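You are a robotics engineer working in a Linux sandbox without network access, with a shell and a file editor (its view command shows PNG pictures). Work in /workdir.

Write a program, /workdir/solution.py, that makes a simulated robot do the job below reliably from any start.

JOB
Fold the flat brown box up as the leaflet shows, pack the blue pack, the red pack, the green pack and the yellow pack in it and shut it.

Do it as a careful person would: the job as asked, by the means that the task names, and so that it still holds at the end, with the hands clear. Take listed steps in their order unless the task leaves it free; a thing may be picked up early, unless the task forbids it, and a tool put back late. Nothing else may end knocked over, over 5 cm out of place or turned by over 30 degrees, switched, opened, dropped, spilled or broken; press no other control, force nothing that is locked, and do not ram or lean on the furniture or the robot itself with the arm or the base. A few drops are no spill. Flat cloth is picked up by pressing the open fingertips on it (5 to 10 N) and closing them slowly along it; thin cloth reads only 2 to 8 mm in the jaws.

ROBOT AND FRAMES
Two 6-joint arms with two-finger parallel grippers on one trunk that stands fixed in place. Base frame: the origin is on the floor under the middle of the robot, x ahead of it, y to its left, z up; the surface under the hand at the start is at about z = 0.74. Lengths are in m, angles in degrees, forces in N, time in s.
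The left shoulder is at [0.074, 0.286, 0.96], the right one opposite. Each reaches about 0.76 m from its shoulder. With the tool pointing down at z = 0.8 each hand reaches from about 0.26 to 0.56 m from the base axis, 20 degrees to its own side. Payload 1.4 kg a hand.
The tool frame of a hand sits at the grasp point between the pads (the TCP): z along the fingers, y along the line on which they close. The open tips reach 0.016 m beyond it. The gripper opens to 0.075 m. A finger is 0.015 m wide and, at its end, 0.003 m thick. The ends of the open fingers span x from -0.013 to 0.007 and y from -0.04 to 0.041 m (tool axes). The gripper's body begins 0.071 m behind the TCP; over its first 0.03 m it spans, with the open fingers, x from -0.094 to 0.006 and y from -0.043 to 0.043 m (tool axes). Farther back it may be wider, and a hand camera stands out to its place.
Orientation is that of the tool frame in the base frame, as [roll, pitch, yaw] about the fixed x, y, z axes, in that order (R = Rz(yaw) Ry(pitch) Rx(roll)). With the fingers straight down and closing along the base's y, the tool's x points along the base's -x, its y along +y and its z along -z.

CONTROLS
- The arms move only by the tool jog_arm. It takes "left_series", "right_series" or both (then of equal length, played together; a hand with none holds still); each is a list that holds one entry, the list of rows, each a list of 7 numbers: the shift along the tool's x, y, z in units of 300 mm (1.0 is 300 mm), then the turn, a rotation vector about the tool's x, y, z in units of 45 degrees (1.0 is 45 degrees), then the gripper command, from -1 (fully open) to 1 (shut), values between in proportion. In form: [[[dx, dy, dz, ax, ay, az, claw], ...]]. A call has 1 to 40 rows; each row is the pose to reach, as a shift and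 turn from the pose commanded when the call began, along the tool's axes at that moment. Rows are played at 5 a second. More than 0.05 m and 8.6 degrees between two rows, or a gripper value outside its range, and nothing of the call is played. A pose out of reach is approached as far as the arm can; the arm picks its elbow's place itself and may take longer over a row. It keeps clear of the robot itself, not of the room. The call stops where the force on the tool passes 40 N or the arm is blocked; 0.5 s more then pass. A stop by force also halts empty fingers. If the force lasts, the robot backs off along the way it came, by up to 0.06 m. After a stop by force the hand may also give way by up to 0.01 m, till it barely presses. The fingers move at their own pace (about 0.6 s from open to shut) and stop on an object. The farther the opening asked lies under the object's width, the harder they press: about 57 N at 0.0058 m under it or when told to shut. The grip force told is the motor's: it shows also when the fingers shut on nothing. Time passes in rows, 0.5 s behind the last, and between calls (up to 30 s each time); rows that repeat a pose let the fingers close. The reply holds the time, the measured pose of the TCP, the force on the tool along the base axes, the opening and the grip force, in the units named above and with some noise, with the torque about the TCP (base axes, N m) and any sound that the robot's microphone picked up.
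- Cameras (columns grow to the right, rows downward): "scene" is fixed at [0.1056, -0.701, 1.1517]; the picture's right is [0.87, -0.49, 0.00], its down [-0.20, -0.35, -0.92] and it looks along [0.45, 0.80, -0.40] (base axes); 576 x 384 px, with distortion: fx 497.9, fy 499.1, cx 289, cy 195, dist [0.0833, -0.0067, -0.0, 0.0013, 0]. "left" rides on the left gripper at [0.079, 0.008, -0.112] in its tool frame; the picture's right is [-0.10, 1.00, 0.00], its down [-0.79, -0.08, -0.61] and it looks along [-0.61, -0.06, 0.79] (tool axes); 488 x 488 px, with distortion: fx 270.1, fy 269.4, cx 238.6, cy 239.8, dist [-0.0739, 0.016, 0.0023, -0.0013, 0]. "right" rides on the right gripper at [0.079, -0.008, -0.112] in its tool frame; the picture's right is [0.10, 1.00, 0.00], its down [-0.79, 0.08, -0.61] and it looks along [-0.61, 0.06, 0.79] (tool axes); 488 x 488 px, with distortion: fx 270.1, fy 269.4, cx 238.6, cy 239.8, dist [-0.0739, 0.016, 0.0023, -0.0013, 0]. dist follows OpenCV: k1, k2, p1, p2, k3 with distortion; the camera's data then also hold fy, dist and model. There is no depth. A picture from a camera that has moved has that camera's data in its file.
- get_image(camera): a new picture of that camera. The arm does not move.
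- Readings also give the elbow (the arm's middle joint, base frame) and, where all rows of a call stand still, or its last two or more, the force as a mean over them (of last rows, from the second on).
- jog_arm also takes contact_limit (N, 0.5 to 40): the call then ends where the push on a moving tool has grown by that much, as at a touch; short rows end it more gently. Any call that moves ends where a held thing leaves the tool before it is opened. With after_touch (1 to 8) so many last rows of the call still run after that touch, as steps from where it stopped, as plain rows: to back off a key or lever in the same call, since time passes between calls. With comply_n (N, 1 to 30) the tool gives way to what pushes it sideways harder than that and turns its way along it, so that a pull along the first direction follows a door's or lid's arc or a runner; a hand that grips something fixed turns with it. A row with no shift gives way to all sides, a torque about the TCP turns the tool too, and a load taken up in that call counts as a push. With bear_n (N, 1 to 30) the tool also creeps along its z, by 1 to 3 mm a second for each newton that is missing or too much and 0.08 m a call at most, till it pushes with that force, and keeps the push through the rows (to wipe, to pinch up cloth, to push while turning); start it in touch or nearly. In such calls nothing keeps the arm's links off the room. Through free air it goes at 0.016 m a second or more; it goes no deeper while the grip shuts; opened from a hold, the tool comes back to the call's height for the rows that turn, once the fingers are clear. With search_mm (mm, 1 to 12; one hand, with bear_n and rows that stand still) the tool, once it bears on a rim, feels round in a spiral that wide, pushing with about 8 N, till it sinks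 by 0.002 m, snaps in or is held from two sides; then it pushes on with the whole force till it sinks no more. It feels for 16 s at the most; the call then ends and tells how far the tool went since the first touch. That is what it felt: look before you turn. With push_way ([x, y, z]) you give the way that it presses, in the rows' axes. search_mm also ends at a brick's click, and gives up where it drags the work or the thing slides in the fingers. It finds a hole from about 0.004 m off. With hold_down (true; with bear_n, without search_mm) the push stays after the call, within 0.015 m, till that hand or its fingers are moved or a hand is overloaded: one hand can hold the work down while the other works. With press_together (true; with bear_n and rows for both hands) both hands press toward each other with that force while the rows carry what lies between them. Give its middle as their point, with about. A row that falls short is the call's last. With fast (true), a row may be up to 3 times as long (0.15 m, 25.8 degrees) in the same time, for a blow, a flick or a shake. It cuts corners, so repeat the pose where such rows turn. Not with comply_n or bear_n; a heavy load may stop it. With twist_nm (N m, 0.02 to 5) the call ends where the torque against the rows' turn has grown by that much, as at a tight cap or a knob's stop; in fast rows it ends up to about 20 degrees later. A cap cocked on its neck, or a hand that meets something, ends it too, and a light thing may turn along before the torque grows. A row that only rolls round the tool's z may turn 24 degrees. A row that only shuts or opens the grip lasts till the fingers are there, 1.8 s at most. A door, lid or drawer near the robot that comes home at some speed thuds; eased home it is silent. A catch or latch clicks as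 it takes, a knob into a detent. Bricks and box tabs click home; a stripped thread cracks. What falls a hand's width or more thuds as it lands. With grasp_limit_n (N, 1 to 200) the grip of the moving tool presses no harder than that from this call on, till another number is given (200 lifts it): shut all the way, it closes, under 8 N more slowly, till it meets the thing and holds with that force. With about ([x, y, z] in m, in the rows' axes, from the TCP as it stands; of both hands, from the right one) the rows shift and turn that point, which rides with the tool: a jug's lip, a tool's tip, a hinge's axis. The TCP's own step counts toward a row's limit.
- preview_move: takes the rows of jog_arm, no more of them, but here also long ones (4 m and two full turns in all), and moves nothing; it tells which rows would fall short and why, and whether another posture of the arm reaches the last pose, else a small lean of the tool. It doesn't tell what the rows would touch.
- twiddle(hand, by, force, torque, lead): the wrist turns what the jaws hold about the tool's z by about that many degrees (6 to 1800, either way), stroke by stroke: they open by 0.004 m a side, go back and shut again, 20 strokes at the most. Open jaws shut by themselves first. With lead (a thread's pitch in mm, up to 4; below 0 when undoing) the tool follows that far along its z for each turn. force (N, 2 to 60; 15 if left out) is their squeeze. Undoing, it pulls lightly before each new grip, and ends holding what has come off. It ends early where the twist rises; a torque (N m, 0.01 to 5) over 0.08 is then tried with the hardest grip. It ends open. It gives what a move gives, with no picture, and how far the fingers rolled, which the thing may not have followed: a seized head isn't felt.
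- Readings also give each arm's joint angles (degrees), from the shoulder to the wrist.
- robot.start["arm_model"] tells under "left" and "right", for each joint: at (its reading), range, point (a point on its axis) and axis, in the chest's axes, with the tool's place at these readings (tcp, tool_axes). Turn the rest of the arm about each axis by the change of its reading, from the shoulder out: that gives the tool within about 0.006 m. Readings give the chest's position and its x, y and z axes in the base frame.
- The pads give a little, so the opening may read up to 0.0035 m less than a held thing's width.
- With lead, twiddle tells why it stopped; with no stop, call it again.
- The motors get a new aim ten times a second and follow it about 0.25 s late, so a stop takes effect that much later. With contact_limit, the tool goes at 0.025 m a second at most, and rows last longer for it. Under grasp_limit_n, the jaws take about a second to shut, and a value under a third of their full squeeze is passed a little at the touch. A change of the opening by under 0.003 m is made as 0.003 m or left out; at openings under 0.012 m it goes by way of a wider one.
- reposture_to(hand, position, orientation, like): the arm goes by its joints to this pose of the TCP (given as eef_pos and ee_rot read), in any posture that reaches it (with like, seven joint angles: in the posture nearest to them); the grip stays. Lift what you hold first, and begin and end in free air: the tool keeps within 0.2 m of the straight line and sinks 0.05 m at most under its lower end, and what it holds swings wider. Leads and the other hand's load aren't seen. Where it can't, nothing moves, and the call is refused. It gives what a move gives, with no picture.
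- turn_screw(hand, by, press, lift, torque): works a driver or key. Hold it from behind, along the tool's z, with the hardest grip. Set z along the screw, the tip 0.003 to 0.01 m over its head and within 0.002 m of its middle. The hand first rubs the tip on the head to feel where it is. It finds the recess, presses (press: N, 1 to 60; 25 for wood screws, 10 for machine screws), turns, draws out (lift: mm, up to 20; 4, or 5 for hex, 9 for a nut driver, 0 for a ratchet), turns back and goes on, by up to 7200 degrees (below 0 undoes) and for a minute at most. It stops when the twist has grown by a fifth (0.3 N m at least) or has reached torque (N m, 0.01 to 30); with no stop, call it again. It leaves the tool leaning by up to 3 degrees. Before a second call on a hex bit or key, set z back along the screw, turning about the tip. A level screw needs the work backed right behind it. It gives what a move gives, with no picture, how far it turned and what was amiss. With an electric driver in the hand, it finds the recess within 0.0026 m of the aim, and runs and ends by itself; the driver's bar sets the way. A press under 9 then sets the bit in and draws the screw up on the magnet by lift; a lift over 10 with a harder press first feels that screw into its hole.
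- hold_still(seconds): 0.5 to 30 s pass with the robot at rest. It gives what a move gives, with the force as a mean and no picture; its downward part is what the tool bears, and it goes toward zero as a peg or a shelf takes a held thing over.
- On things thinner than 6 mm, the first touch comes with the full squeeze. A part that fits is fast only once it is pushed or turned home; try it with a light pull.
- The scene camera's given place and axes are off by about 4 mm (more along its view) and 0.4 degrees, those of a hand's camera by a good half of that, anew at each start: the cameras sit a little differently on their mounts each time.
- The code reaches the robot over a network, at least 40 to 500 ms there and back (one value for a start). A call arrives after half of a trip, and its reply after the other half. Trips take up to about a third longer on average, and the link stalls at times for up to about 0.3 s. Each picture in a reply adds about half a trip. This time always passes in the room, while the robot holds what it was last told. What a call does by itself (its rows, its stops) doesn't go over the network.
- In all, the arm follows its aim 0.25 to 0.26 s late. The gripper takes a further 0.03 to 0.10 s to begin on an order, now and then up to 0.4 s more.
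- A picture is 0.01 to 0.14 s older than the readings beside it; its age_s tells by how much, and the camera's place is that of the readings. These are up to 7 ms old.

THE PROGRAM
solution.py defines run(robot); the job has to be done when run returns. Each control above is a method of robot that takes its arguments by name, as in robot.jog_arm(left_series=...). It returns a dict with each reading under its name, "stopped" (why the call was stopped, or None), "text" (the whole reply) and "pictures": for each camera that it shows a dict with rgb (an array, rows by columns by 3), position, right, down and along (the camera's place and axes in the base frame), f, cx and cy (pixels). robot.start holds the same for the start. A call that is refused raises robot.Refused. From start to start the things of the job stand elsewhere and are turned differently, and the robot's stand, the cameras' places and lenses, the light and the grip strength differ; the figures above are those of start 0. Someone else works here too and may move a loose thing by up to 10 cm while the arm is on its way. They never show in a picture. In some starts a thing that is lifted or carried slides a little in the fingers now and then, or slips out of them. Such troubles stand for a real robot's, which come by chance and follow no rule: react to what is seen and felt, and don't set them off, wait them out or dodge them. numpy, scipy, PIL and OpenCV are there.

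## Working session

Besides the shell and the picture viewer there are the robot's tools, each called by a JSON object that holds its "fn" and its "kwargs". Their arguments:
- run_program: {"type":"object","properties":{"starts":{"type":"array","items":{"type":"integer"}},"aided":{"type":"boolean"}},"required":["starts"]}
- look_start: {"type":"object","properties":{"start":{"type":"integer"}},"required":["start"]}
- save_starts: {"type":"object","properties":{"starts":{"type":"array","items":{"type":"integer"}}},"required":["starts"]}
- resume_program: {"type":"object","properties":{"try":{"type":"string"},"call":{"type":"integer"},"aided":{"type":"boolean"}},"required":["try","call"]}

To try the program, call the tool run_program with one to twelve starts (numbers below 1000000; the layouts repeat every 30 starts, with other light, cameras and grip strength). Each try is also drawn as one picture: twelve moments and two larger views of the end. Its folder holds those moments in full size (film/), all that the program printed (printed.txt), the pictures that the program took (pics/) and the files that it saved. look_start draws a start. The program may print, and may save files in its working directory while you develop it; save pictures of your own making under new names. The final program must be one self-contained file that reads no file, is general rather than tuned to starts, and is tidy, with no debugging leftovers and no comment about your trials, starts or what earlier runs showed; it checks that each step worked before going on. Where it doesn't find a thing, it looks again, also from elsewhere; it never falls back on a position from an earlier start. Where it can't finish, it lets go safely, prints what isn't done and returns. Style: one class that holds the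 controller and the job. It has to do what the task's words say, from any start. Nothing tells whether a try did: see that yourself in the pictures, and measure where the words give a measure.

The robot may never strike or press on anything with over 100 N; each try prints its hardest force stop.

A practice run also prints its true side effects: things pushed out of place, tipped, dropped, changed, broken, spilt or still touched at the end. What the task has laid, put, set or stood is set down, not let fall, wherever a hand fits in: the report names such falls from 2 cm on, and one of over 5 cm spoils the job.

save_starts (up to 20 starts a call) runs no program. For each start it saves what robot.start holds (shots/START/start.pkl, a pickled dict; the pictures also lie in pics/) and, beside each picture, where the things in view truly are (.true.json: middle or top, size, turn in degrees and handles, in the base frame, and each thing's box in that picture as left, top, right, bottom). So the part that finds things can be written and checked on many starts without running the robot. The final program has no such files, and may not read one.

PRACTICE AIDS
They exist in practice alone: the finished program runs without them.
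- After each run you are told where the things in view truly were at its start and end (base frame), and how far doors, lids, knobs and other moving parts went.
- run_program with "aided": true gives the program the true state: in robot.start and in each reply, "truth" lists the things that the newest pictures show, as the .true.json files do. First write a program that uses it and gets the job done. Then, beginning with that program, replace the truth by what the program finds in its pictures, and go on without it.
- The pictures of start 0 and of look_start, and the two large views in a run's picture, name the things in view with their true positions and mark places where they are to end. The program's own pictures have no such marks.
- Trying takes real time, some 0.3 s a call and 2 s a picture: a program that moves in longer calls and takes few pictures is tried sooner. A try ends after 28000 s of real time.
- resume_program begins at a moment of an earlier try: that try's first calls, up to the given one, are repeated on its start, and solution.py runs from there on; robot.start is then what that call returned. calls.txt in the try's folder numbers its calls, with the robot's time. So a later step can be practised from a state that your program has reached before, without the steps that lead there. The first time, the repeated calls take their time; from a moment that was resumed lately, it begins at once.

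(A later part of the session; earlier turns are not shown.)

```bash
cd /workdir; sed -n 420,900p dev/core.py
```

```text
    def view(self, camera, picture=None):
        """Take a picture and sort its pixels into card, dark things and the rest."""
        view = dict(picture or self.call('get_image', camera=camera)['pictures'][camera], camera=camera)
        if camera != 'scene':
            view['joints'] = self.read_joints(camera)
            view['play'] = PLAY * self.lag[camera] / LAG
        raw = view['rgb'].astype('f4')
        smooth = cv2.GaussianBlur(raw, (0, 0), 1)
        warmth = (smooth[..., 0] - smooth[..., 2]) / (smooth[..., 0] + smooth[..., 2] + 10)
        bright = smooth.max(2)
        grey = (np.ptp(smooth, axis=2) < .2 * bright) & (bright > np.percentile(bright, 55))
        balance = np.median(smooth[grey], 0) if grey.sum() > 500 else np.ones(3)
        view['colour'] = smooth * (balance.mean() / balance).astype('f4')
        red, green, blue = view['colour'].transpose(2, 0, 1)
        warmth = (red - blue) / (red + blue + 15)
        hue = (red - green) / np.maximum(red - blue, 1)
        card = (warmth > .11) & (warmth < .55) & (hue > .25) & (hue < .75)
        level = np.percentile(red[card], 70) if card.sum() > 200 else 150
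        dark = ((bright < .36 * level) & (warmth < .2)).astype('u1')
        dark = cv2.morphologyEx(dark, cv2.MORPH_OPEN, np.ones((5, 5), 'u1'))
        card &= dark == 0
        ratio = np.median(raw[card, 2] / np.maximum(raw[card, 0], 1)) if card.any() else .6
        view['bright'] = cv2.GaussianBlur(raw.mean(2), (0, 0), .7)
        view['card'], view['dark'] = card.astype('f4'), cv2.dilate(dark, np.ones((5, 5), 'u1')).astype('f4')
        view['greyness'] = cv2.GaussianBlur(raw[..., 2] - ratio * raw[..., 0], (0, 0), .7) / (level * (1 - ratio))
        return view

    def eye(self, view, state=None):
        """The true place and axes of the camera that took a picture."""
        state = self.state if state is None else state
        camera, place = view['camera'], np.array(view['position'])
        axes = Rotation.from_matrix(np.c_[view['right'], view['down'], view['along']]).as_matrix()
        if camera != 'scene':
            read = self.chain(camera, view['joints'])
            true = self.chain(camera, view['joints'] - view['play'] + state[OFFSET[camera]])
            spin = true[1] @ read[1].T
            place, axes = true[0] + spin @ (place - read[0]) + state[SHIFT[camera]], spin @ axes
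        mount = state[MOUNT[camera]]
        return place + axes @ mount[:3], axes @ rotation(mount[3:])

    def outline(self, view, eye, frames):
        """The box's shape in a picture, as a mask."""
        mask = np.zeros(view['card'].shape, 'u1')
        for name, points, _ in RIMS:
            spin, move = frames[name]
            for side in (-CARD / 2, CARD / 2):
                pixels = project(view, eye, (points + Z * side) @ spin.T + move)
                cv2.fillPoly(mask, [np.round(pixels * 8).astype('i4')], 1, shift=3)
        return mask

    def edges(self, view, eye, state):
        """Points of the box's outline in a picture.

        Gives their pixels, the outward normal at each, and how far each moves along it
        for a shift and turn of the camera and for a change of the box's own state.
        """
        frames = self.frames(state)
        names = np.concatenate([[name] * len(points) for name, points, _ in RIMS])
        points = np.vstack([points @ frames[name][0].T + frames[name][1] for name, points, _ in RIMS])
        outward = np.vstack([normals @ frames[name][0].T for name, _, normals in RIMS])
        up = np.vstack([np.tile(frames[name][0][:, 2], (len(normals), 1)) for name, _, normals in RIMS])
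        pixels = project(view, eye, points)
        slope = np.stack([project(view, eye, points + axis * 1e-4) - pixels for axis in (X, Y, Z)], -1) * 1e4
        along = np.einsum('nij,nj->ni', slope, np.cross(up, outward))
        normal = unit(along[:, ::-1] * [1, -1] + 1e-9)
        gradient = np.einsum('ni,nij->nj', normal, slope)
        sign = np.sign((gradient * outward).sum(1))[:, None]
        normal, gradient = normal * sign, gradient * sign
        points = points + up * np.sign((gradient * up).sum(1))[:, None] * CARD / 2
        pixels = project(view, eye, points)
        mask = self.outline(view, eye, frames)
        keep = (points - eye[0]) @ eye[1][:, 2] > .04
        for reach in (2.5, 5):
            keep &= sample(mask, pixels + normal * reach, 1) == 0
        names, points, pixels, normal, gradient = (a[keep] for a in (names, points, pixels, normal, gradient))
        own = np.zeros((len(points), SIZE))
        own[:, BOX] = np.c_[gradient[:, :2], np.cross(points - frames['floor'][1], gradient)[:, 2]]
        for name in FLAPS:
            moved, flap = names == name, name
            while flap != 'floor':
                parent, way, crease, _ = PANELS[flap]
                spin, move = frames[flap]
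                pivot = spin @ (way * crease / 1000 + Z * CARD / 2) + move
                own[moved, FOLD[flap]] = np.cross(points[moved] - pivot, gradient[moved]) @ spin @ np.cross(way, Z)
                flap = parent
        return pixels, normal, -np.c_[gradient, np.cross(points - eye[0], gradient)], own

    def twists(self, view):
        """How the camera of a picture shifts and turns with each part of the state."""
        place, axes = self.eye(view)
        twists = np.zeros((6, SIZE))
        for part in (MOUNT, OFFSET, SHIFT):
            for i in range(SIZE)[part.get(view['camera'], slice(0))]:
                other = self.eye(view, self.state + np.eye(SIZE)[i] * 1e-5)
                twists[:, i] = np.r_[other[0] - place, rotation_vector(other[1] @ axes.T)] * 1e5
        return twists

    def seek_edge(self, view, pixels, normal, reach):
        """How far along their normals the card's edge lies from these pixels, and where it was found."""
        offsets = np.arange(-reach - 1, reach + 1.1, .5)
        line = pixels[:, None] + offsets[:, None] * normal[:, None]
        level = sample(view['greyness'], line, np.nan)
        rise = np.nan_to_num(level[:, 2:] - level[:, :-2])
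        line, offsets = line[:, 1:-1], offsets[1:-1]
        valid = sample(view['card'], line - 3 * normal[:, None]) * (1 - sample(view['dark'], line, 1))
        score = rise * valid / (1 + (offsets / reach) ** 2)
        rows, best = np.arange(len(pixels)), score[:, 1:-1].argmax(1) + 1
        a, b, c = (rise[rows, best + i] for i in (-1, 0, 1))
        miss = offsets[best] + np.clip(.25 * (a - c) / np.minimum(a - 2 * b + c, -1e-6), -.5, .5)
        return miss, score[rows, best] > .05

    def fit(self, views, known, start):
        """Refine the state by the box's outline in pictures.

        The state's covariance is given, and each picture's camera is allowed a small error of its
        own. Gives the share of the outline that agrees in each, the new state and its covariance.
        """
        size = SIZE + 6 * len(views)
        doubt = np.diag(np.r_[np.zeros(SIZE), np.tile([.0007] * 3 + [.003] * 3, len(views))] ** 2)
        doubt[:SIZE, :SIZE] = known
        prior = np.pad(self.state, (0, size - SIZE))
        state = np.pad(start, (0, size - SIZE))
        twists = [np.c_[self.twists(view), np.eye(6, size - SIZE, 6 * i)] for i, view in enumerate(views)]
        for wide in (30, 20, 13, 8, 5, 3, 3):
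            parts = []
            for i, view in enumerate(views):
                reach = max(3, wide * .4) if view['camera'] == 'scene' else wide
                (place, axes), own_error = self.eye(view, state), state[SIZE + 6 * i:]
                pixels, normal, by_camera, own = self.edges(
                    view, (place + own_error[:3], rotation(own_error[3:6]) @ axes), state)
                noise = np.hypot(.7, .0007 * np.linalg.norm(by_camera[:, :3], axis=1)) * max(1, reach / 5)
                parts.append((by_camera @ twists[i] + np.pad(own, ((0, 0), (0, size - SIZE))),
                              *self.seek_edge(view, pixels, normal, reach), noise,
                              np.full(len(own), .4 + reach / 5), sample(view['dark'], pixels, 1) < .5,
                              np.full(len(own), i)))
            slopes, miss, found, noise, slack, visible, source = map(np.concatenate, zip(*parts))
            step = np.zeros(size)
            for _ in range(4):
                weighted = slopes.T * found / noise ** 2 / (1 + ((miss - slopes @ step) / slack) ** 2)
                after = np.linalg.solve(np.eye(size) + doubt @ weighted @ slopes, doubt)
                step = prior - state + after @ weighted @ (miss + slopes @ (state - prior))
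            state = state + step
        agreed = found & (np.abs(miss - slopes @ step) < 1.3)
        shares = [agreed[source == i].sum() / max(visible[source == i].sum(), 40) for i in range(len(views))]
        return shares, state[:SIZE], (after + after.T)[:SIZE, :SIZE] / 2

    def overlap(self, view, state):
        """How well the box's shape covers the card in a picture."""
        mask = self.outline(view, self.eye(view, state), self.frames(state))
        return (mask * (view['card'] - .5) * (1 - view['dark'])).sum()

    def flutes(self, view, eye, state, name):
        """How plainly the dashes of the card's flutes show where a flap's upward cut edges would be."""
        spin, move = self.frames(state)[name]
        points, normals = FINE_RIMS[name]
        points, normals = points @ spin.T + move, normals @ spin.T
        level = np.log(sample(view['bright'], project(view, eye, points), np.nan) + 10)
        change = np.abs(level - np.roll(level, 3))
        facing = (normals[:, 2] > .3) & ((unit(eye[0] - points) * normals).sum(1) > .15)
        return np.minimum(np.nan_to_num(change[facing]), .3).sum() / max(facing.sum(), 30)

    def measure_ear(self, view, name):
        """Find the angles of an ear and of its side by their cut edges, as seen from above."""
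        side, eye, trial, scores = PANELS[name][0], self.eye(view), self.state.copy(), []
        for lean in np.radians(np.arange(55, 101, 1.5)):
            trial[FOLD[side]] = lean
            plain = self.flutes(view, eye, trial, side)
            for angle in np.radians(np.arange(-15, 120, 2)):
                trial[FOLD[name]] = angle
                scores.append((plain + self.flutes(view, eye, trial, name), lean, angle))
        _, self.state[FOLD[side]], self.state[FOLD[name]] = max(scores)

    def measure(self, views, names=(), learn=False):
        """Find the box and the angles of the named flaps anew. Tells whether the pictures agree.

        With learn, they also correct what is known of the cameras and the arms.
        """
        ears, names = [name for name in names if 'ear' in name], [name for name in names if 'ear' not in name]
        spread = np.zeros(SIZE)
        spread[BOX] = .01, .01, .08
        for name in FLAPS:
            spread[FOLD[name]] = np.radians(10 if name in names else 3 if name in self.bent else 0)
        known, before = np.diag(spread ** 2), self.state.copy()
        if learn:
            known[:BOX.start, :BOX.start] = self.doubt
        found = before
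        for _ in range(2):
            for name in names:
                trials = np.tile(found, (27, 1))
                trials[:, FOLD[name]] = np.radians(np.arange(-10, 125, 5))
                found = max(trials, key=lambda trial: sum(self.overlap(view, trial) for view in views))
                self.state[FOLD[name]] = found[FOLD[name]]
            shares, found, after = self.fit(views, known, found)
        self.note(shares, 'shares')
        good = np.median([share for share, view in zip(shares, views) if view['camera'] != 'scene']) > .5
        self.state = found if good else before
        if good and learn:
            self.doubt = after[:BOX.start, :BOX.start]
        for name in ears * bool(good):
            self.measure_ear(views[0], name)
        return good

    def search(self, views, radius, turns):
        """Look for the box within a radius of where it was, by its shape as cast on the table."""
        cell, half = .005, 90
        ticks = np.arange(-half - int(radius / cell), half + int(radius / cell) + 1) * cell
        centre = self.at(0, 0)
        ground = centre + np.stack([*np.meshgrid(ticks, ticks), np.zeros((len(ticks),) * 2)], -1)
        sights = []
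        for view in views:
            eye = self.eye(view)
            seen = sample((view['card'] - .5) * (1 - view['dark']), project(view, eye, ground))
            sights.append((eye[0], (seen * ((ground - eye[0]) @ eye[1][:, 2] > .05)).astype('f4')))
        found = []
        for angle in turns:
            trial = self.state.copy()
            trial[BOX][2] += np.radians(angle)
            frames, score = self.frames(trial), 0
            for place, seen in sights:
                shape = np.zeros((2 * half + 1,) * 2, 'f4')
                for name, points, _ in RIMS:
                    rays = points @ frames[name][0].T + frames[name][1] - place
                    cast = place + rays * (TABLE + CARD - place[2]) / np.minimum(rays[:, 2:], -.02) - centre
                    cv2.fillPoly(shape, [np.round(cast[:, :2] / cell + half).astype('i4')], 1)
                score = score + cv2.matchTemplate(seen, shape, cv2.TM_CCORR)
            _, best, _, corner = cv2.minMaxLoc(score)
            trial[BOX][:2] += (np.array(corner) - int(radius / cell)) * cell
            found.append((best, trial))
        self.state = max(found, key=lambda entry: entry[0])[1]

    def sight_fingertips(self, hand, views):
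        """Correct a hand camera's mount by where the open fingertips show in its pictures."""
        def expected(state):
            tip, axes = self.pose(hand, views[0]['joints'] - views[0]['play'])
            tips = tip + np.array([[.006, -.0396, 0], [.006, .0396, 0]]) @ axes.T
            return project(views[0], self.eye(views[0], state), tips)

        grid, seen = np.mgrid[-24:24:.25, -24:24:.25][::-1].transpose(1, 2, 0), []
        for view in views:
            image, tips = cv2.GaussianBlur(view['rgb'].astype('f4').max(2), (0, 0), .6), []
            for guess in expected(self.state):
                patch = sample(image, guess + grid)
                light, dark = np.median(patch[:30]), np.percentile(patch[-20:], 10)
                parts = cv2.connectedComponents((patch < (light + dark) / 2).astype('u1'))[1]
                finger = parts == np.bincount(parts[-1], minlength=2)[1:].argmax() + 1
                top = finger.any(1).argmax()
                if top > 0 and light > 2 * dark:
                    tips.append(guess + [grid[top:top + 12][finger[top:top + 12], 0].mean(), grid[top, 0, 1]])
            if len(tips) == 2:
                seen.append(tips)
        if len(seen) > 2:
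            slopes = np.zeros((4, BOX.start))
            for i in range(SIZE)[MOUNT[hand]]:
                slopes[:, i] = (expected(self.state + np.eye(SIZE)[i] * 1e-5) - expected(self.state)).ravel() * 1e5
            gain = self.doubt @ slopes.T @ np.linalg.inv(slopes @ self.doubt @ slopes.T + .5 * np.eye(4))
            self.state[:BOX.start] += gain @ (np.median(seen, 0) - expected(self.state)).ravel()
            self.doubt -= gain @ slopes @ self.doubt

    def look(self, hand, target, distance=.26, rolls=(0, 40, -40, 80, -80)):
        """Bring a hand's camera over a point and take a picture."""
        away = unit((target - self.arm[hand]['points'][0]) * [1, 1, 0])
        for nearer, tilt, roll in product((0, .05, .1, .15), (0, 12, 24, 36), rolls):
            axes = turn(np.cross(away, Z), tilt) @ turn(Z, roll) @ tool_axes(-Z, np.cross(Z, away))
            tip = target - away * nearer - axes @ (distance * np.array([-.36, 0, .93]) + [.079, 0, -.128])
            if (tip[0] > .29 or tip[0] > .24 and abs(tip[1]) > .2) and self.posture(hand, tip, axes, margin=.06) is not None:
                self.swing(hand, tip, axes, WIDE, hold=2)
                return self.view(hand)
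        raise Trouble('the %s hand cannot look at %s' % (hand, target.round(3)))

    def park(self, hand):
        side = 1 if hand == 'left' else -1
        self.swing(hand, np.array([.33, .4 * side, .98]), tool_axes(-Z + .2 * X, Y), WIDE)

    def survey(self, hand, names=(), spot=None, distance=.3):
        """Measure the box from where the hand stands, or from above a spot; failing that, from further off."""
        views = [self.view(hand) if spot is None else self.look(hand, self.at(*spot), distance)]
        if self.measure(views + [self.view('scene')], names):
            return
        for spot, radius, angle in (((0, 30), .03, 12), ((0, -40), .12, 30), ((0, 100), .15, 60)):
            views.insert(0, self.look(hand, self.at(*spot), .3))
            both = views + [self.view('scene')]
            self.search(both, radius, range(-angle, angle + 1, 3))
            if self.measure(both, names):
                return
        raise Trouble('the box is not to be seen')

    def calibrate(self, hand):
        """Learn how far an arm's readings and its camera are off, by the box seen from several sides."""
        views = [self.look(hand, self.at(*spot), distance, (roll, roll * .6, 0)) for spot, distance, roll in (
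            ((0, -40), .3, 0), ((50, -70), .21, -70), ((-50, 50), .21, 70), ((0, 90), .26, 0))]
        self.sight_fingertips(hand, views)
        views.append(self.view('scene'))
        for radius, angle in ((.02, 6), (.15, 45), (.25, 180)):
            self.search(views, radius, range(-angle, angle + 1, 3))
            if self.measure(views, learn=True):
                return
        raise Trouble('the box is not to be seen')

    # ---------------------------------------------------------------- creasing a flap that lies flat

    def straddle(self, site, inside, tilt, width=WIDE, lift=0., opening=None, press=0., share=1., pull=0.):
        """A waypoint for a hand that stands across a crease.

        Its inner fingertip is on the panel, inside from the crease, and bears the press (with
        share 1; both tips alike with 0). The outer tip is width away, raised by the tilt.
        """
        crease, outward, flip, lean = site
        across = cos(tilt) * outward + sin(tilt) * Z
        axes = turn(across, lean) @ tool_axes(sin(tilt) * outward - cos(tilt) * Z, flip * across)
        inner = crease - inside * outward + Z * (CARD + lift + .005 * abs(sin(lean)))
        force = press * (.06 * X - Z) - pull * outward
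        return (inner + across * width / 2, axes, width if opening is None else opening,
                np.r_[force, np.cross(-across * width / 2 * share, force)])

    def site(self, hand, name):
        """Where and how a hand can stand across a flap's crease, and how far it can tilt there."""
        way, (crease, _, places) = PANELS[name][1], CREASES[name]
        along = Y if way[0] else X
        for tilt in (36, 30, 24):
            for lean in (0, 10, -10, 20, -20):
                for place in places:
                    for flip in (1, -1):
                        spot = way * crease + along * place
                        site = self.at(*spot), self.way(way), flip, lean
                        ways = [self.straddle(site, .02, -3, lift=.06), self.straddle(site, .02, tilt)]
                        if all(self.posture(hand, *way[:2], margin=.12) is not None for way in ways):
                            return site, tilt
        raise Trouble('the %s hand does not reach the %s' % (hand, name))

    def land(self, hand, site, inside, height, press):
        """Set the open hand down across a crease; gives the waypoints that end the way."""
        first = min(inside, .03)
        self.move(**{hand: [self.straddle(site, first, -3, lift=lift) for lift in (height, height - .005, .022)] + [
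            self.straddle(site, inside, -3, lift=lift) for lift in (.014, .01)]}, step=.012)
        return [self.straddle(site, inside, -3, lift=lift) for lift in (.006, .004, .002, 0)] + [
            self.straddle(site, inside, -3, press=press, share=0)]

    def pinch(self, hand, name, furthest=180, squeeze=16, press=29, pull=3):
        """Press the fingers on a flap's edge and on the panel inside it, and tilt the edge up."""
        site, most = self.site(hand, name)
        inside = .068 - CREASES[name][1] * cos(self.fold(name))
        least = (inside + CARD) * sin(furthest) / sin(furthest - most)
        ways = self.land(hand, site, inside, .065, press)
        ways += [self.straddle(site, inside, -3, .066, 0, max(least, .043), press, .5)] * 4
        ways += [self.straddle(site, inside, tilt, .066 - tilt * .0003, 0, least, press, 1, min(pull, tilt / 2))
                 for tilt in np.linspace(3, most, 7)]
        self.move(**{hand: ways}, hold=5, degrees=7, grasp_limit_n=squeeze)
        self.note(hand, 'top')
        ways = [self.straddle(site, inside, most, width, press=18)
                for width in np.linspace(self.opening(hand), WIDE, 5)[1:]]
        self.move(**{hand: ways + [self.straddle(site, inside, most / 2, press=10), self.straddle(site, inside, 5),
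                                   self.straddle(site, inside, 0, lift=.06)]}, hold=1)

    def flatten(self, hand, name, press=27):
        """Fold a raised flap right over, so that it stays upright when let go."""
        site, _ = self.site(hand, name)
        length = CREASES[name][1]
        inside = min(.069 - length * cos(self.fold(name)), length + .008)
        last = inside - .026
        ways = self.land(hand, site, inside, .06, press)
        ways += [self.straddle(site, inside, 24, width, press=press, pull=3) for width in np.linspace(WIDE, last, 11)]
        self.move(**{hand: ways}, hold=2, grasp_limit_n=25)
        self.note(hand, 'closed')
        for tilt in (16,) if 'side' in name else (16, 8, 2):
            self.move(**{hand: self.straddle(site, inside, tilt, last, press=press, share=.3, pull=4)},
                      hold=12 if 'side' in name else 3)
            self.note(hand, 'flat')
        ways = [self.straddle(site, inside, 24, width, press=20) for width in (last, .035, .05, .065, WIDE)]
        self.move(**{hand: ways + [self.straddle(site, inside, 10, press=10), self.straddle(site, inside, 0),
                                   self.straddle(site, inside, 0, lift=.06)]}, hold=1)

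    def crease(self, hand, name, goal, furthest=180):
        """Fold a flap, no further than furthest, till it stays up at the goal angle when let go."""
        self.swing(hand, *self.straddle(self.site(hand, name)[0], .024, 0, lift=.07)[:3])
        flattened = 0
        self.bent |= {name} | {flap for flap in FLAPS if PANELS[flap][0] == name}
        if name == 'inner wall':
            self.state[FOLD['wall top']] = np.radians(7)
        for _ in range(9):
            if furthest < 180:
                self.attempt(self.pinch, hand, name, furthest + 8 * flattened)
                flattened += self.fold(name) > goal * .6
            elif self.fold(name) < 48:
                self.attempt(self.pinch, hand, name)
            else:
                flattened += self.attempt(self.flatten, hand, name)
            self.survey(hand, [name])
            self.note(hand, 'measured')
            if self.fold(name) > goal or flattened > 1:
                return
        raise Trouble('the %s does not stay up' % name)

    # ---------------------------------------------------------------- ears

    def sweep(self, hand, name, anchors, path, press=22):
        """Stand on the card with one fingertip and swing an ear round with the other."""
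        end, outward = PANELS[name][1], PANELS[PANELS[name][0]][1]
        sense = -np.cross(outward, end)[2]

        def waypoint(point, lift=0., load=0.):
            span = self.at(*(outward * point[0] + end * point[1] + Z * 4.2)) - stand
            width, across = min(np.linalg.norm(span), WIDE), unit(unit(span) + Z * .055)
            axes = turn(across * sense, point[2]) @ tool_axes(np.cross(across, np.cross(across, Z)), across * sense)
            return (stand + across * width / 2 + Z * lift, axes, width,
                    np.r_[-load * Z, np.cross(-across * width / 2, -load * Z)])

        for anchor in anchors:
            stand = self.at(*(outward * anchor[0] + end * anchor[1] + Z * 4.2))
            if all(self.posture(hand, *waypoint(point)[:2], margin=.05) is not None for point in path):
                break
        self.swing(hand, *waypoint(path[0], .065)[:3])
        self.move(**{hand: [waypoint(path[0], lift) for lift in (.06, .05, .04, .03, .02, .01)]})
        ways = [waypoint(path[0], lift) for lift in (.006, .003, 0)] + [waypoint(path[0], 0, press)]
        for a, b in zip(path, path[1:]):
            ways += [waypoint(point, 0, press) for point in np.linspace(a, b, 4)[1:]]
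        self.move(**{hand: ways}, hold=10, grasp_limit_n=14)
        self.note(hand, 'swept')
        ways = [waypoint(point, 0, press) for point in path[:0:-1]]
        self.move(**{hand: ways + [waypoint(path[1]), waypoint(path[1], .06), (None, None, WIDE)]}, hold=2)

    def fold_ear(self, hand, name, goal=72):
        end, outward = PANELS[name][1], PANELS[PANELS[name][0]][1]
        for _ in range(6):
            if self.fold(name) < 32:
                self.square(hand, PANELS[name][0])
            anchors, path = SECOND_SWEEP if self.fold(name) > 32 else FIRST_SWEEP
            self.attempt(self.sweep, hand, name, anchors, path[int(self.fold(name) > 65):None if goal > 80 else 6])
            self.survey(hand, [name], outward * 70 + end * 65 + Z * 40, .21)
            self.note(hand, 'measured')
            if self.fold(name) > goal:
                return
        raise Trouble('the %s does not stay folded in' % name)

    def square(self, hand, side, least=78):
        """Set a side upright again that leans out."""
        if self.fold(side) < least:
            self.attempt(self.slide, hand, side, np.zeros(3), 0)
            self.survey(hand, [side])
            self.note(hand, 'measured')

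    # ---------------------------------------------------------------- moving the box on the table

    def stance(self, hand, places, along, across, leans=(0, 10, 20, 30)):
        """Tool axes near the wanted ones with which a hand reaches all the places."""
        away = unit((places[0] - self.arm[hand]['points'][0]) * [1, 1, 0])
        for lean in leans:
            for way in across:
                axes = tool_axes(turn(np.cross(away, Z), lean) @ along, way)
                if all(self.posture(hand, place, axes, margin=.1) is not None for place in places):
                    return axes
        raise Trouble('the %s hand does not reach %s' % (hand, places[0].round(3)))

    def slide(self, hand, side, shift, angle):
        """Take the box by a side and slide it over the table, turning it about its middle."""
        centre, outward = self.at(0, 0), PANELS[side][1]
        spin = turn(Z, angle)
        for lean, flip in [(lean, flip) for lean in (0, 12, -12, 24, -24) for flip in (1, -1)]:
            grip = self.at(*(outward * 97.5 + Z * 20))
            axes = turn(self.way(X), lean) @ tool_axes(-Z, flip * self.way(X))
            end = centre + shift + spin @ (grip - centre)
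            ways = [(grip + Z * .05, axes), (grip, axes), (end - Y * shift[1] / 2, spin @ axes), (end, spin @ axes)]
            if all(self.posture(hand, *way, margin=.15) is not None for way in ways):
                break
        self.swing(hand, *ways[0], .06)
        self.move(**{hand: ways[1]}, step=.012)
        self.move(**{hand: (None, None, 0)}, hold=7, grasp_limit_n=30)
        self.note(hand, 'gripped')
        self.move(**{hand: ways[2:]}, step=.015, degrees=4, hold=1)
        self.note(hand, 'slid')
        self.move(**{hand: [(None, None, .06), (None,), (end + Z * .07, None, WIDE)]})
        self.state[BOX] += shift[0], shift[1], np.radians(angle)

    def bring(self, y, slack=.02):
        """Slide the box square to the robot, to its place for the work that comes next.

        A long turn is made there, in strokes, and so that the lid passes on the robot's side.
        """
        for _ in range(8):
            shift = np.array([self.station, y, TABLE]) - self.at(0, 0)
            angle = 90 - (np.degrees(self.state[BOX][2]) + 90) % 360
            if abs(shift[0]) < .014 and abs(shift[1]) < slack and abs(angle) < 5:
```

```bash
cd /workdir; sed -n 900,1380p dev/core.py
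```

```text
            if abs(shift[0]) < .014 and abs(shift[1]) < slack and abs(angle) < 5:
                return
            if abs(angle) > 60:
                angle = 0 if np.linalg.norm(shift) > .05 else np.sign(angle) * 60
            side = max(self.bent & set(SIDES), key=lambda side: self.way(PANELS[side][1]) @ [-1, .3, 0])
            self.attempt(self.slide, 'left', side, shift, angle)
            self.survey('left', [side])
            self.note('left', 'measured')
        raise Trouble('the box does not slide into place')

    # ---------------------------------------------------------------- the front wall

    def pin(self, hand, x, y, way, press=14, lean=35, across=None):
        """Hold the floor down with the fingertips, the hand leaning one way."""
        spot = self.at(x, y, 3)
        along = -cos(lean) * Z - sin(lean) * way
        across = way if across is None else across
        axes = self.stance(hand, [spot + Z * .07, spot], along, (across, -across))
        self.swing(hand, spot + Z * .08, axes, .004)
        self.move(**{hand: [(spot + Z * lift,) for lift in (.07, .012, .006, .002)]
                     + [(spot, None, None, press * (.06 * X - Z))]}, step=.012, hold=1)

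    def roll(self, hand, place=-60):
        """Lift the front wall by its far end, curl that over the ears and squeeze the two walls together."""
        def waypoint(out, up, tilt, width, push=0., press=0., opening=None):
            outward = self.way(-Y)
            across = cos(tilt) * outward - sin(tilt) * Z
            axes = turn(across, lean) @ tool_axes(-sin(tilt) * outward - cos(tilt) * Z, flip * across)
            force = -push * outward - press * Z
            return (self.at(place, -74 - out, up) + across * width / 2, axes, width if opening is None else opening,
                    np.r_[force, np.cross(-across * width / 2, force)])

        for lean, flip in [(lean * sign, flip) for lean in (25, 32) for sign in (1, -1) for flip in (1, -1)]:
            if all(self.posture(hand, *waypoint(*way)[:2], margin=.1) is not None
                   for way in ((110, 5, 40, .003), (-14, 64, 30, .04), (-8, 20, 0, .01))):
                break
        wall = self.fold('front wall')
        if wall < 25 or self.fold('inner wall') < 60:
            self.swing(hand, *waypoint(110, 70, 40, .003)[:3], hold=2)
            self.move(**{hand: [waypoint(110, 20, 40, .003), waypoint(108, 6, 40, .003)]}, step=.012)
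            self.note(hand, 'down')
            self.move(**{hand: [waypoint(*way) for way in (
                (85, 7, 40, .003, 1, -1), (78, 15, 40, .003, 2, -2), (69, 28, 40, .003, 2.5, -2),
                (58, 41, 38, .01, 2.5, -2), (42, 53, 34, .03, 2, -1), (22, 62, 30, .046, 2, 0), (2, 66, 28, .05, 2, 0))]},
                step=.006)
            curl = (-10, 66, 26, .05, 2, 3), (-18, 59, 26, .05, 0, 7), (-22, 47, 24, .048, -1, 9), (-21, 36, 18, .042, -1.5, 9)
        else:
            self.swing(hand, *waypoint(-25, 112, 30, WIDE)[:3], hold=2)
            out = 51 * cos(wall) - 57
            self.move(**{hand: [waypoint(out, 107, 30, WIDE), waypoint(out, 38 * sin(wall) + 37, 30, WIDE),
                                waypoint(-53, 76, 30, WIDE, 2.5), waypoint(-63, 77, 30, WIDE, 4.5)]}, step=.008, hold=2)
            curl = (-33, 61, 30, .04, 2, 0), (-31, 49, 24, .036, 2, 7), (-27, 35, 16, .034, 1, 9)
        self.note(hand, 'lifted')
        for way in (*curl, (-18, 26, 10, .034, -1.5, 8), (-13, 20, 3, .024, -1, 6)):
            self.move(**{hand: waypoint(*way)}, step=.006, degrees=3, hold=2, grasp_limit_n=40)
            self.note(hand, 'roll')
        self.move(**{hand: waypoint(-7, 18, 0, .009, 0, 5, 0)}, hold=7)
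        self.note(hand, 'squeezed')
        self.mark('squeezed')

    def assume(self, **folds):
        for name, degrees in folds.items():
            self.state[FOLD[name.replace('_', ' ')]] = np.radians(degrees)

    def press_home(self):
        """While the right hand squeezes the two walls, press on their top and ease the squeeze, till the tabs click."""
        self.assume(front_wall=90, wall_top=57, inner_wall=122, left_side=88, right_side=88,
                    left_front_ear=90, right_front_ear=90)
        self.move(left=[(self.at(50, 15, 110),), (self.at(72, -72, 100), turn(Z, -20) @ tool_axes(-Z, self.way(X)), .018)],
                  hold=2)
        self.measure([self.view('left')])
        self.note('left', 'measured')
        for y in (-72.5, -76, -69):
            spot = self.at(72, y, 51)
            self.move(left=[(spot + Z * .012,), (spot,), (spot, None, None, 24 * (.06 * X - Z))], step=.005, hold=4)
            self.note('left', 'press')
            self.move(right=(None, None, 0, -14 * Z), hold=15, grasp_limit_n=7)
            self.note('right', 'eased')
            if self.clicks:
                return
            self.move(right=(None, None, 0, -7 * Z), hold=5, grasp_limit_n=40)
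            self.move(left=[(spot, None, None, np.zeros(3)), (spot + Z * .012,)], step=.005)

    def lock_front(self):
        """Roll the front wall over the ears and press its tabs home."""
        for _ in range(4):
            for side in SIDES:
                self.square('left', side, 81)
            for ear in FRONT_EARS:
                if self.fold(ear) < 68 and self.fold('front wall') < 25:
                    self.fold_ear('left', ear)
            if self.fold('front wall') + self.fold('inner wall') < 12:
                self.crease('left', 'inner wall', 12, 65)
            self.bring(.19, .012)
            self.mark('before roll')
            self.clicks = 0
            try:
                self.pin('left', -56, 15, self.way(Y), 22)
                self.roll('right')
                self.withdraw('left')
                self.press_home()
            except Trouble as trouble:
                self.note(trouble, 'trouble')
            for hand in HANDS:
                self.withdraw(hand)
                self.park(hand)
            self.bent |= {'front wall'}
            if self.clicks:
                self.assume(wall_top=90, inner_wall=90)
                self.survey('left', ['front wall'], (0, 30))
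            else:
                self.assume(wall_top=22, inner_wall=70)
                self.survey('left', ['front wall', 'inner wall'], (0, 30))
            self.note('left', 'measured')
            if self.fold('front wall') > 80:
                self.assume(front_wall=90, wall_top=90, inner_wall=90, left_side=89, right_side=89,
                            left_front_ear=90, right_front_ear=90)
                self.bent -= {'front wall', 'wall top', 'inner wall', *FRONT_EARS}
                return
        raise Trouble('the front wall does not lock')

    # ---------------------------------------------------------------- the back wall and the lid

    def on_lid(self, wall, lid, x, out, depth):
        """A point out along the lid and depth inside it (mm), with the lid's length and inward ways."""
        along = cos(wall + lid) * self.way(Y) + sin(wall + lid) * Z
        inward = np.cross(self.way(X), along)
        hinge = self.at(x, 74 + 45 * cos(wall), 1.5 + 45 * sin(wall))
        return hinge + (along * out + inward * depth) / 1000, along, inward

    def lift_back(self, hand):
        """Take the lid by a wing close to its crease and swing the back wall upright with it."""
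        def waypoint(wall, push=0., opening=None, lift=0):
            point, _, inward = self.on_lid(wall, 0, 86, 48, 15 + lift)
            return point, turn(self.way(X), np.interp(wall, (0, 55, 92), (-10, 0, 35))) @ tool_axes(
                -Z, self.way(X)), opening, push * inward

        self.swing(hand, *waypoint(0, 0, .05, 60)[:3])
        self.move(**{hand: waypoint(0)}, step=.012)
        self.move(**{hand: (None, None, 0)}, hold=9, grasp_limit_n=10)
        self.move(**{hand: [waypoint(wall, 3.5) for wall in (*range(10, 90, 10), 92)]}, step=.008, hold=15)
        self.note(hand, 'upright')
        self.move(**{hand: [waypoint(80, 2), waypoint(65, 1), waypoint(52), (None, None, .04)]}, step=.01, hold=3)
        self.move(**{hand: (self.pose(hand)[0] + Z * .11,)})

    def raise_back(self):
        """Crease the back wall, so that it stays half up with the lid."""
        for _ in range(3):
            for ear in BACK_EARS:
                if self.fold(ear) < 83:
                    self.fold_ear('left', ear, 83)
            self.bring(.19, .012)
            self.mark('before lift')
            self.bent |= {'back wall'}
            try:
                self.swing('left', self.at(86, 167, 130), tool_axes(-Z, X))
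                self.pin('right', -30, 10, self.way(-Y), 18, 42, self.way(X))
                self.lift_back('left')
                self.move(right=[(None, None, None, np.zeros(3)), (self.at(-30, -30, 70),), (self.at(-30, -80, 110),)])
            except Trouble as trouble:
                self.note(trouble, 'trouble')
                for hand in HANDS:
                    self.withdraw(hand)
            self.park('right')
            self.assume(back_wall=41)
            self.survey('left', ['back wall'], (0, 30))
            self.note('left', 'measured')
            if self.fold('back wall') > 30:
                return
        raise Trouble('the back wall does not stay up')

    def facing(self, hand, lean):
        """Tool axes for a hand that leans away from the front wall and closes across it."""
        return self.stance(hand, [self.at(0, -56, 57)], sin(lean) * self.way(Y) - cos(lean) * Z,
                           (self.way(Y), self.way(-Y)))

    def brace(self, hand):
        """Set one fingertip on the front wall and the other against it, so that the box stays put."""
        self.swing(hand, self.at(0, -95, 100), self.facing(hand, 42), .007)
        self.move(**{hand: [(self.at(0, -82, 75),), (self.at(0, -80, 53),), (self.at(0, -72, 49),),
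                            (self.at(0, -72, 47), None, None, -14 * Z)]}, step=.008, hold=2, grasp_limit_n=40)

    def close_lid(self):
        """Push the lid over from behind with one hand while the other steers its flap inside."""
        def push(wall, lid, tilt, force=0., drag=0., out=65, off=0):
            point, along, inward = self.on_lid(wall, lid, 0, out, -3 - off)
            across = cos(tilt) * self.way(Y) - sin(tilt) * Z
            axes = turn(across, -.4 * tilt) @ tool_axes(np.cross(across, self.way(X)), across)
            return point, axes, .003, force * inward + drag * along

        def tuck(y, z, force=0.):
            return self.at(0, y, z), self.facing('right', 25), .003, force * (self.way(Y) + .6 * Z)

        wall, lid = self.fold('back wall'), self.fold('lid')
        self.brace('right')
        self.note('right', 'braced')
        self.swing('left', *push(wall, lid, 35, out=185, off=25)[:3])
        self.move(left=[push(wall, lid, 45, out=150, off=20), push(wall, lid, 45, out=90, off=12)])
        self.move(left=[push(max(wall, 55), lid, 45, 1, out=72), push(max(wall, 75), lid + 3, 38, 2)]
                  + [push(90, angle, 22, 3, 1) for angle in np.linspace(lid + 10, max(lid + 10, 66), 4)], step=.008, hold=1)
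        self.note('left', 'over')
        self.move(right=[(self.at(0, -76, 51), None, None, np.zeros(3)), (self.at(0, -108, 55),), tuck(-110, 68)], step=.01)
        self.note('right', 'before')
        self.move(left=[push(90, 66, 22, 3, 0), push(90, 68, 22, 7, 3)], right=[tuck(-76, 68), tuck(-57, 62, 5)], step=.005, hold=1)
        self.note('right', 'folded')
        self.move(left=push(90, 82, 22, 21, 3), right=tuck(-57, 54, 6), step=.003, hold=3)
        self.note('right', 'entered')
        self.move(left=[push(90, 82, 22, 12, 2), push(90, 84, 22, 9, 1), push(90, 91, 22, 11)],
                  right=[tuck(-59, 55, 3), tuck(-72, 72), tuck(-110, 110)], step=.006, hold=3)
        self.note('left', 'pressed')
        self.move(left=[push(90, 90, 22), push(90, 90, 22, off=80)], step=.01)

    # ---------------------------------------------------------------- the packs

    def sight(self, view, name, tolerance=1.):
        """Fit a pack's shape to its colour in a picture. Tells whether it was seen."""
        def misses(guess, size):
            corners = CORNERS * size @ rotation(Z * guess[2]).T + [*guess[:2], TABLE]
            miss = (project(view, eye, corners) @ around).max(0) - extent
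            return np.where(miss > 0, np.log1p(np.abs(miss)), miss)

        (length, width, height), (low, high), (rim, core), _ = PACKS[name]
        eye, around = self.eye(view), np.array([cos(np.arange(0, 360, 10)), sin(np.arange(0, 360, 10))])
        hue = cv2.cvtColor(view['colour'], cv2.COLOR_RGB2HSV)[..., 0]
        vivid = np.ptp(view['colour'], axis=2) / (view['colour'].max(2) + 25)
        fits = []
        for least in (rim, (rim + core) / 2):
            mask = ((hue - low) % 360 < high - low) & (vivid > least)
            count, parts = cv2.connectedComponents(cv2.dilate(mask.astype('u1'), np.ones((5, 5), 'u1')))
            for part in np.flatnonzero(np.bincount(parts[mask & (vivid > core)], minlength=count) > 5):
                pixels = np.argwhere(mask & (parts == part))[:, ::-1]
                ray = eye[1] @ np.r_[(pixels.mean(0) - [view['cx'], view['cy']]) / view['f'], 1]
                spot = eye[0] + ray * (TABLE + height / 2 - eye[0][2]) / min(ray[2], -.01)
                if not (.2 < spot[0] < .85 and -.5 < spot[1] < .55):
                    continue
                extent, scale = (pixels @ around).max(0), np.sqrt(1 + np.ptp(pixels, axis=0).max() / 60)
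                for (size, handicap), yaw in product((((length, width, height), 0), ((length, height, width), .25),
                                                      ((width, height, length), .3)), (0, 1, 2)):
                    fit = least_squares(misses, np.r_[spot[:2], yaw], args=(size,), x_scale=(.01, .01, .3), max_nfev=12)
                    fits.append((np.sqrt(np.mean(fit.fun ** 2)) / scale + handicap, fit.x, size))
        miss, (x, y, yaw), size = min(fits, key=lambda fit: fit[0], default=(9, (0, 0, 0), None))
        self.note(miss, 'miss')
        if miss < tolerance:
            self.packs[name] = np.array([x, y, TABLE]), rotation(Z * yaw), np.array(size)
        return miss < tolerance

    def crowding(self, name, points):
        """How near points come to the box and to the other packs that are as tall as they are low."""
        things = [pack for other, pack in self.packs.items() if other != name]
        things.append((self.at(0, 0), self.frames()['floor'][0], np.array([.2, .155, .05])))
        gap = .03
        for centre, spin, size in things:
            local = (points - centre) @ spin
            beyond = np.linalg.norm(np.maximum(np.abs(local[:, :2]) - size[:2] / 2, 0), axis=1)
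            gap = min(gap, beyond[local[:, 2] < size[2] + .006].min(initial=1))
        return 1 - gap / .03

    def grasps(self, hand, name, square):
        """Ways to take a pack from the table, the better ones first: fingertip place, axes and width.

        Unless the grasp has to be square to the pack, the hand may take it askew or by one end.
        """
        centre, spin, size = self.packs[name]
        options = []
        for quarter, skew, lean, shift in product(range(4), (0,) if square else (0, 20, -20, 40, -40),
                                                  (0, 10, -10) if square else (0, 12, -12, 24, -24, 35, 45, 53),
                                                  (0,) if square or size[0] < .06 else (0, .033, -.033)):
            across = turn(Z, 90 * quarter + skew) @ spin[:, 1]
            width = size[1 - quarter % 2] / cos(skew) + .01 * abs(sin(skew))
            axes = turn(across, -lean) @ tool_axes(-Z, across)
            tip = centre + spin[:, 0] * shift + axes[:, 2] * [.008, .008, 0] + Z * (.003 + .006 * abs(sin(lean)))
            if width < .05:
                cost = abs(lean) / 30 + (skew / 25) ** 2 + abs(shift) * 30 + width * 60
                options.append((cost + 4 * self.crowding(name, tip + hand_shape(width + .024) @ axes.T) ** 2, tip, axes, width))
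        for _, tip, axes, width in sorted(options, key=lambda option: option[0]):
            if self.reaches(hand, tip, axes):
                yield tip, axes, width

    def reaches(self, hand, tip, axes):
        """Whether a hand can come down to a pose from above, clear of the trunk."""
        return (tip - .1 * axes[:, 2])[0] > .22 and all(
            self.posture(hand, tip + Z * lift, axes, margin=.08) is not None for lift in (0, .07))

    def route(self, hand, name, aside=False):
        """How a hand can carry a pack: the left into the box, the right to where the left reaches it, or aside.

        Gives the poses along the way, the width that is gripped and the pack's new pose; or None.
        """
        centre, spin, size = self.packs[name]
        for tip, axes, width in self.grasps(hand, name, hand == 'left'):
            if hand == 'left':
                across = self.way(Y)
                goals = [(self.at(*PACKS[name][3], 3),
                          np.degrees(np.arctan2(np.cross(axes[:, 1], across)[2], axes[:, 1] @ across)))]
            else:
                places = (product((0, .07, .14), (-.18, -.26, -.34)) if aside
                          else [(-.01, .02), (.03, .02), (-.04, .02), (0, -.02), (-.04, -.02), (-.04, -.06)])
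                goals = [(np.array([self.station + x, y, TABLE]), angle)
                         for x, y in places for angle in range(-180, 181, 30)]
            costs = []
            for place, angle in goals:
                swivel = turn(Z, angle)
                shape = np.r_[tip - centre + hand_shape(width + .024) @ axes.T, PACK_RIM * (size + [.03, .05, 0]) @ spin.T]
                away = unit((place - self.arm[hand]['points'][0]) * [1, 1, 0])
                costs.append(4 * self.crowding(name, place + shape @ swivel.T) + away @ swivel @ axes[:, 0] / 2
                             + abs(angle) / 200 - place[1] * 5 + abs(place[0] - self.station) * 3)
            for place, angle in [goals[i] for i in np.argsort(costs)[:60]]:
                ways = [(centre + (place - centre) * part + turn(Z, angle * part) @ (tip - centre),
                         turn(Z, angle * part) @ axes) for part in np.linspace(0, 1, 7)]
                if all(self.reaches(hand, *way) for way in ways[:0:-1]):
                    return ways, width, (place, turn(Z, angle) @ spin, size)
        return None

    def make_room(self, hand):
        other = HANDS[hand == 'left']
        if abs(self.pose(other)[0][1]) < .33:
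            self.park(other)

    def find_pack(self, name):
        """Look for a pack where it last was, then all over the table."""
        spots = [self.packs.pop(name)[0][:2]] if name in self.packs else []
        for x, y in spots + [(.45, -.17), self.at(0, 0)[:2], (.62, -.12), (.45, 0), (.35, -.3), (.6, -.33), (.34, -.08)]:
            hand = 'left' if y > .05 else 'right'
            self.make_room(hand)
            view = self.look(hand, np.array([x, y, TABLE]), .3)
            for other in PACKS:
                if other not in self.stowed:
                    self.sight(view, other, 1. if other == name else .7)
            if name in self.packs:
                return
        if not self.sight(self.view('scene'), name):
            raise Trouble('the %s pack is not to be seen' % name)

    def carry(self, hand, name, aside=False):
        """Take a pack, carry it low and set it down."""
        self.make_room(hand)
        if hand == 'left':
            self.survey(hand, spot=(0, 30))
        for _ in range(3):
            ways, width, goal = self.route(hand, name, aside) or give_up('the %s pack is out of reach' % name)
            tip, axes = self.pose(hand)
            if np.linalg.norm(ways[0][0] + Z * .07 - tip) < .03 and np.linalg.norm(ways[0][1] - axes) < .5:
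                break
            self.swing(hand, ways[0][0] + Z * .075, ways[0][1], WIDE, hold=2)
            if not self.sight(self.view(hand), name):
                raise Trouble('the %s pack is not where it was' % name)
            self.note(name, 'pack')
        (tip, axes), lift = ways[0], Z * (.06 if hand == 'left' else .042)
        self.move(**{hand: [(tip + Z * .055, axes, width + .024), (tip + Z * .012,), (tip + Z * .004,), (tip,)]},
                  step=.012, hold=1, grasp_limit_n=12)
        self.note(hand, 'down')
        self.move(**{hand: (None, None, 0)}, hold=8)
        self.note(hand, 'gripped')
        if self.opening(hand) < .012:
            raise Trouble('the %s pack was missed' % name)
        end = ways[-1][0] - Z * .001
        self.move(**{hand: [(tip + lift,)] + [(place + lift, tool) for place, tool in ways[1:]] + [(None,)]},
                  step=.025, degrees=8, carrying=True)
        self.note(hand, 'carried')
        self.packs[name] = goal
        self.move(**{hand: [(end + Z * .012,), (end + Z * .004,), (end,)]}, step=.012, hold=1, carrying=True)
        self.note(hand, 'set')
        loose = self.opening(hand) + .012
        self.move(**{hand: [(None, None, loose), (None,), (None,), (end + Z * .085,), (None, None, WIDE)]}, hold=3)
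        if not self.sight(self.view(hand), name):
            raise Trouble('the %s pack is not where it was put' % name)
        self.note(name, 'pack')

    def clear_table(self):
        """Move packs aside that lie where the front wall is to be rolled."""
        for name in PACKS:
            for _ in range(3):
                if name not in self.packs:
                    self.find_pack(name)
                centre, spin, size = self.packs[name]
                rim = centre + PACK_RIM * size @ spin.T
                if not np.any((np.abs(rim[:, 0] - self.station) < .14) & (rim[:, 1] > -.085)):
                    break
                if not self.attempt(self.carry, 'right', name, True):
                    self.find_pack(name)
        self.park('right')

    def lies_inside(self, name, slack):
        """Whether a pack lies clear of the box's walls, and within slack of its own place."""
        centre, spin, size = self.packs[name]
        floor, origin = self.frames()['floor']
        corners = (centre + CORNERS * size @ spin.T - origin) @ floor
        return (np.all(np.abs(corners[:, :2] - [0, .004]) < [.088, .064])
                and np.linalg.norm(centre - self.at(*PACKS[name][3])) + .04 * abs(spin[:, 0] @ floor[:, 1]) * (size[0] > .06) < slack)

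    def stow(self, name):
        """Put a pack in the box."""
        sure = name in self.packs
        for tries in range(9):
            if not sure:
                self.find_pack(name)
            if self.lies_inside(name, .018 if tries < 5 else 1):
                self.stowed.add(name)
                return
            sure = self.attempt(self.carry, 'left' if self.route('left', name) else 'right', name)
        raise Trouble('the %s pack is not in the box' % name)

    def shut(self):
        """Close the lid till it stays down by itself."""
        self.survey('left', spot=(0, 30))
        self.bent |= {'lid'}
        for _ in range(4):
            self.bring(.19, .015)
            self.mark('before close')
            try:
                self.close_lid()
            except Trouble as trouble:
                self.note(trouble, 'trouble')
            for hand in HANDS:
                self.move(**{hand: (self.pose(hand)[0] + Z * .05, None, None, np.zeros(3))})
            self.park('right')
            self.call('hold_still', seconds=3)
            views = [self.look('left', self.at(0, 20, 30), .3), self.view('scene')]
            self.find_lid(views)
            self.note('left', 'measured')
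            if self.fold('back wall') + self.fold('lid') > 173:
                return
        raise Trouble('the lid does not stay shut')

    def find_lid(self, views):
        """Measure the back wall and the lid, whose angles depend on each other."""
        trials = []
        for wall, lid in product(range(40, 91, 10), range(0, 91, 10)):
            self.assume(back_wall=wall, lid=lid)
            trials.append((sum(self.overlap(view, self.state) for view in views), wall, lid))
        _, wall, lid = max(trials)
        self.assume(back_wall=wall, lid=lid)
        if not self.measure(views, ['lid']):
            self.survey('left', ['back wall', 'lid'], (0, 30))

    # ---------------------------------------------------------------- the job

    def find_box(self):
        views = [self.view(camera, picture) for camera, picture in self.robot.start['pictures'].items()]
        self.state[BOX] = .47, .12, 0
        self.search(views, .25, range(0, 360, 4))
        self.park('left')
        self.calibrate('right')
        self.park('right')
        self.calibrate('left')
        self.station = min(self.state[BOX][0], .43)

    def fold_sides(self):
        near, far = sorted(SIDES, key=lambda side: self.way(PANELS[side][1])[0])
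        self.crease('left', near, 74)
        self.bring(.3)
        self.calibrate('left')
        self.crease('left', far, 74)

    def fold_ears(self):
        for ear in BACK_EARS + FRONT_EARS:
            self.bring(.3)
            self.fold_ear('left', ear, 83 if ear in BACK_EARS else 72)

    def fold_lid_flaps(self):
        for wing in WINGS:
            self.crease('left', wing, 88)
        self.crease('left', 'lid flap', 60, 130)

    def work(self):
        steps = [('find the box', self.find_box), ('fold the sides up', self.fold_sides),
                 ('fold the ears in', self.fold_ears), ('clear the table', self.clear_table),
                 ('lock the front wall', self.lock_front), ('fold the wings and the flap', self.fold_lid_flaps),
                 ('raise the back wall', self.raise_back),
                 *[('pack the %s pack' % name, partial(self.stow, name)) for name in PACKS], ('shut the lid', self.shut)]
        for i, (words, step) in enumerate(steps):
            if self.skip(words): continue
            try:
                step()
                self.mark('DONE ' + words)
            except Trouble as trouble:
                print('Stopped, as %s. Not done: %s.' % (trouble, ', '.join(words for words, _ in steps[i:])))
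                break
        for hand in HANDS:
            self.attempt(self.withdraw, hand)
            self.attempt(self.park, hand)
```

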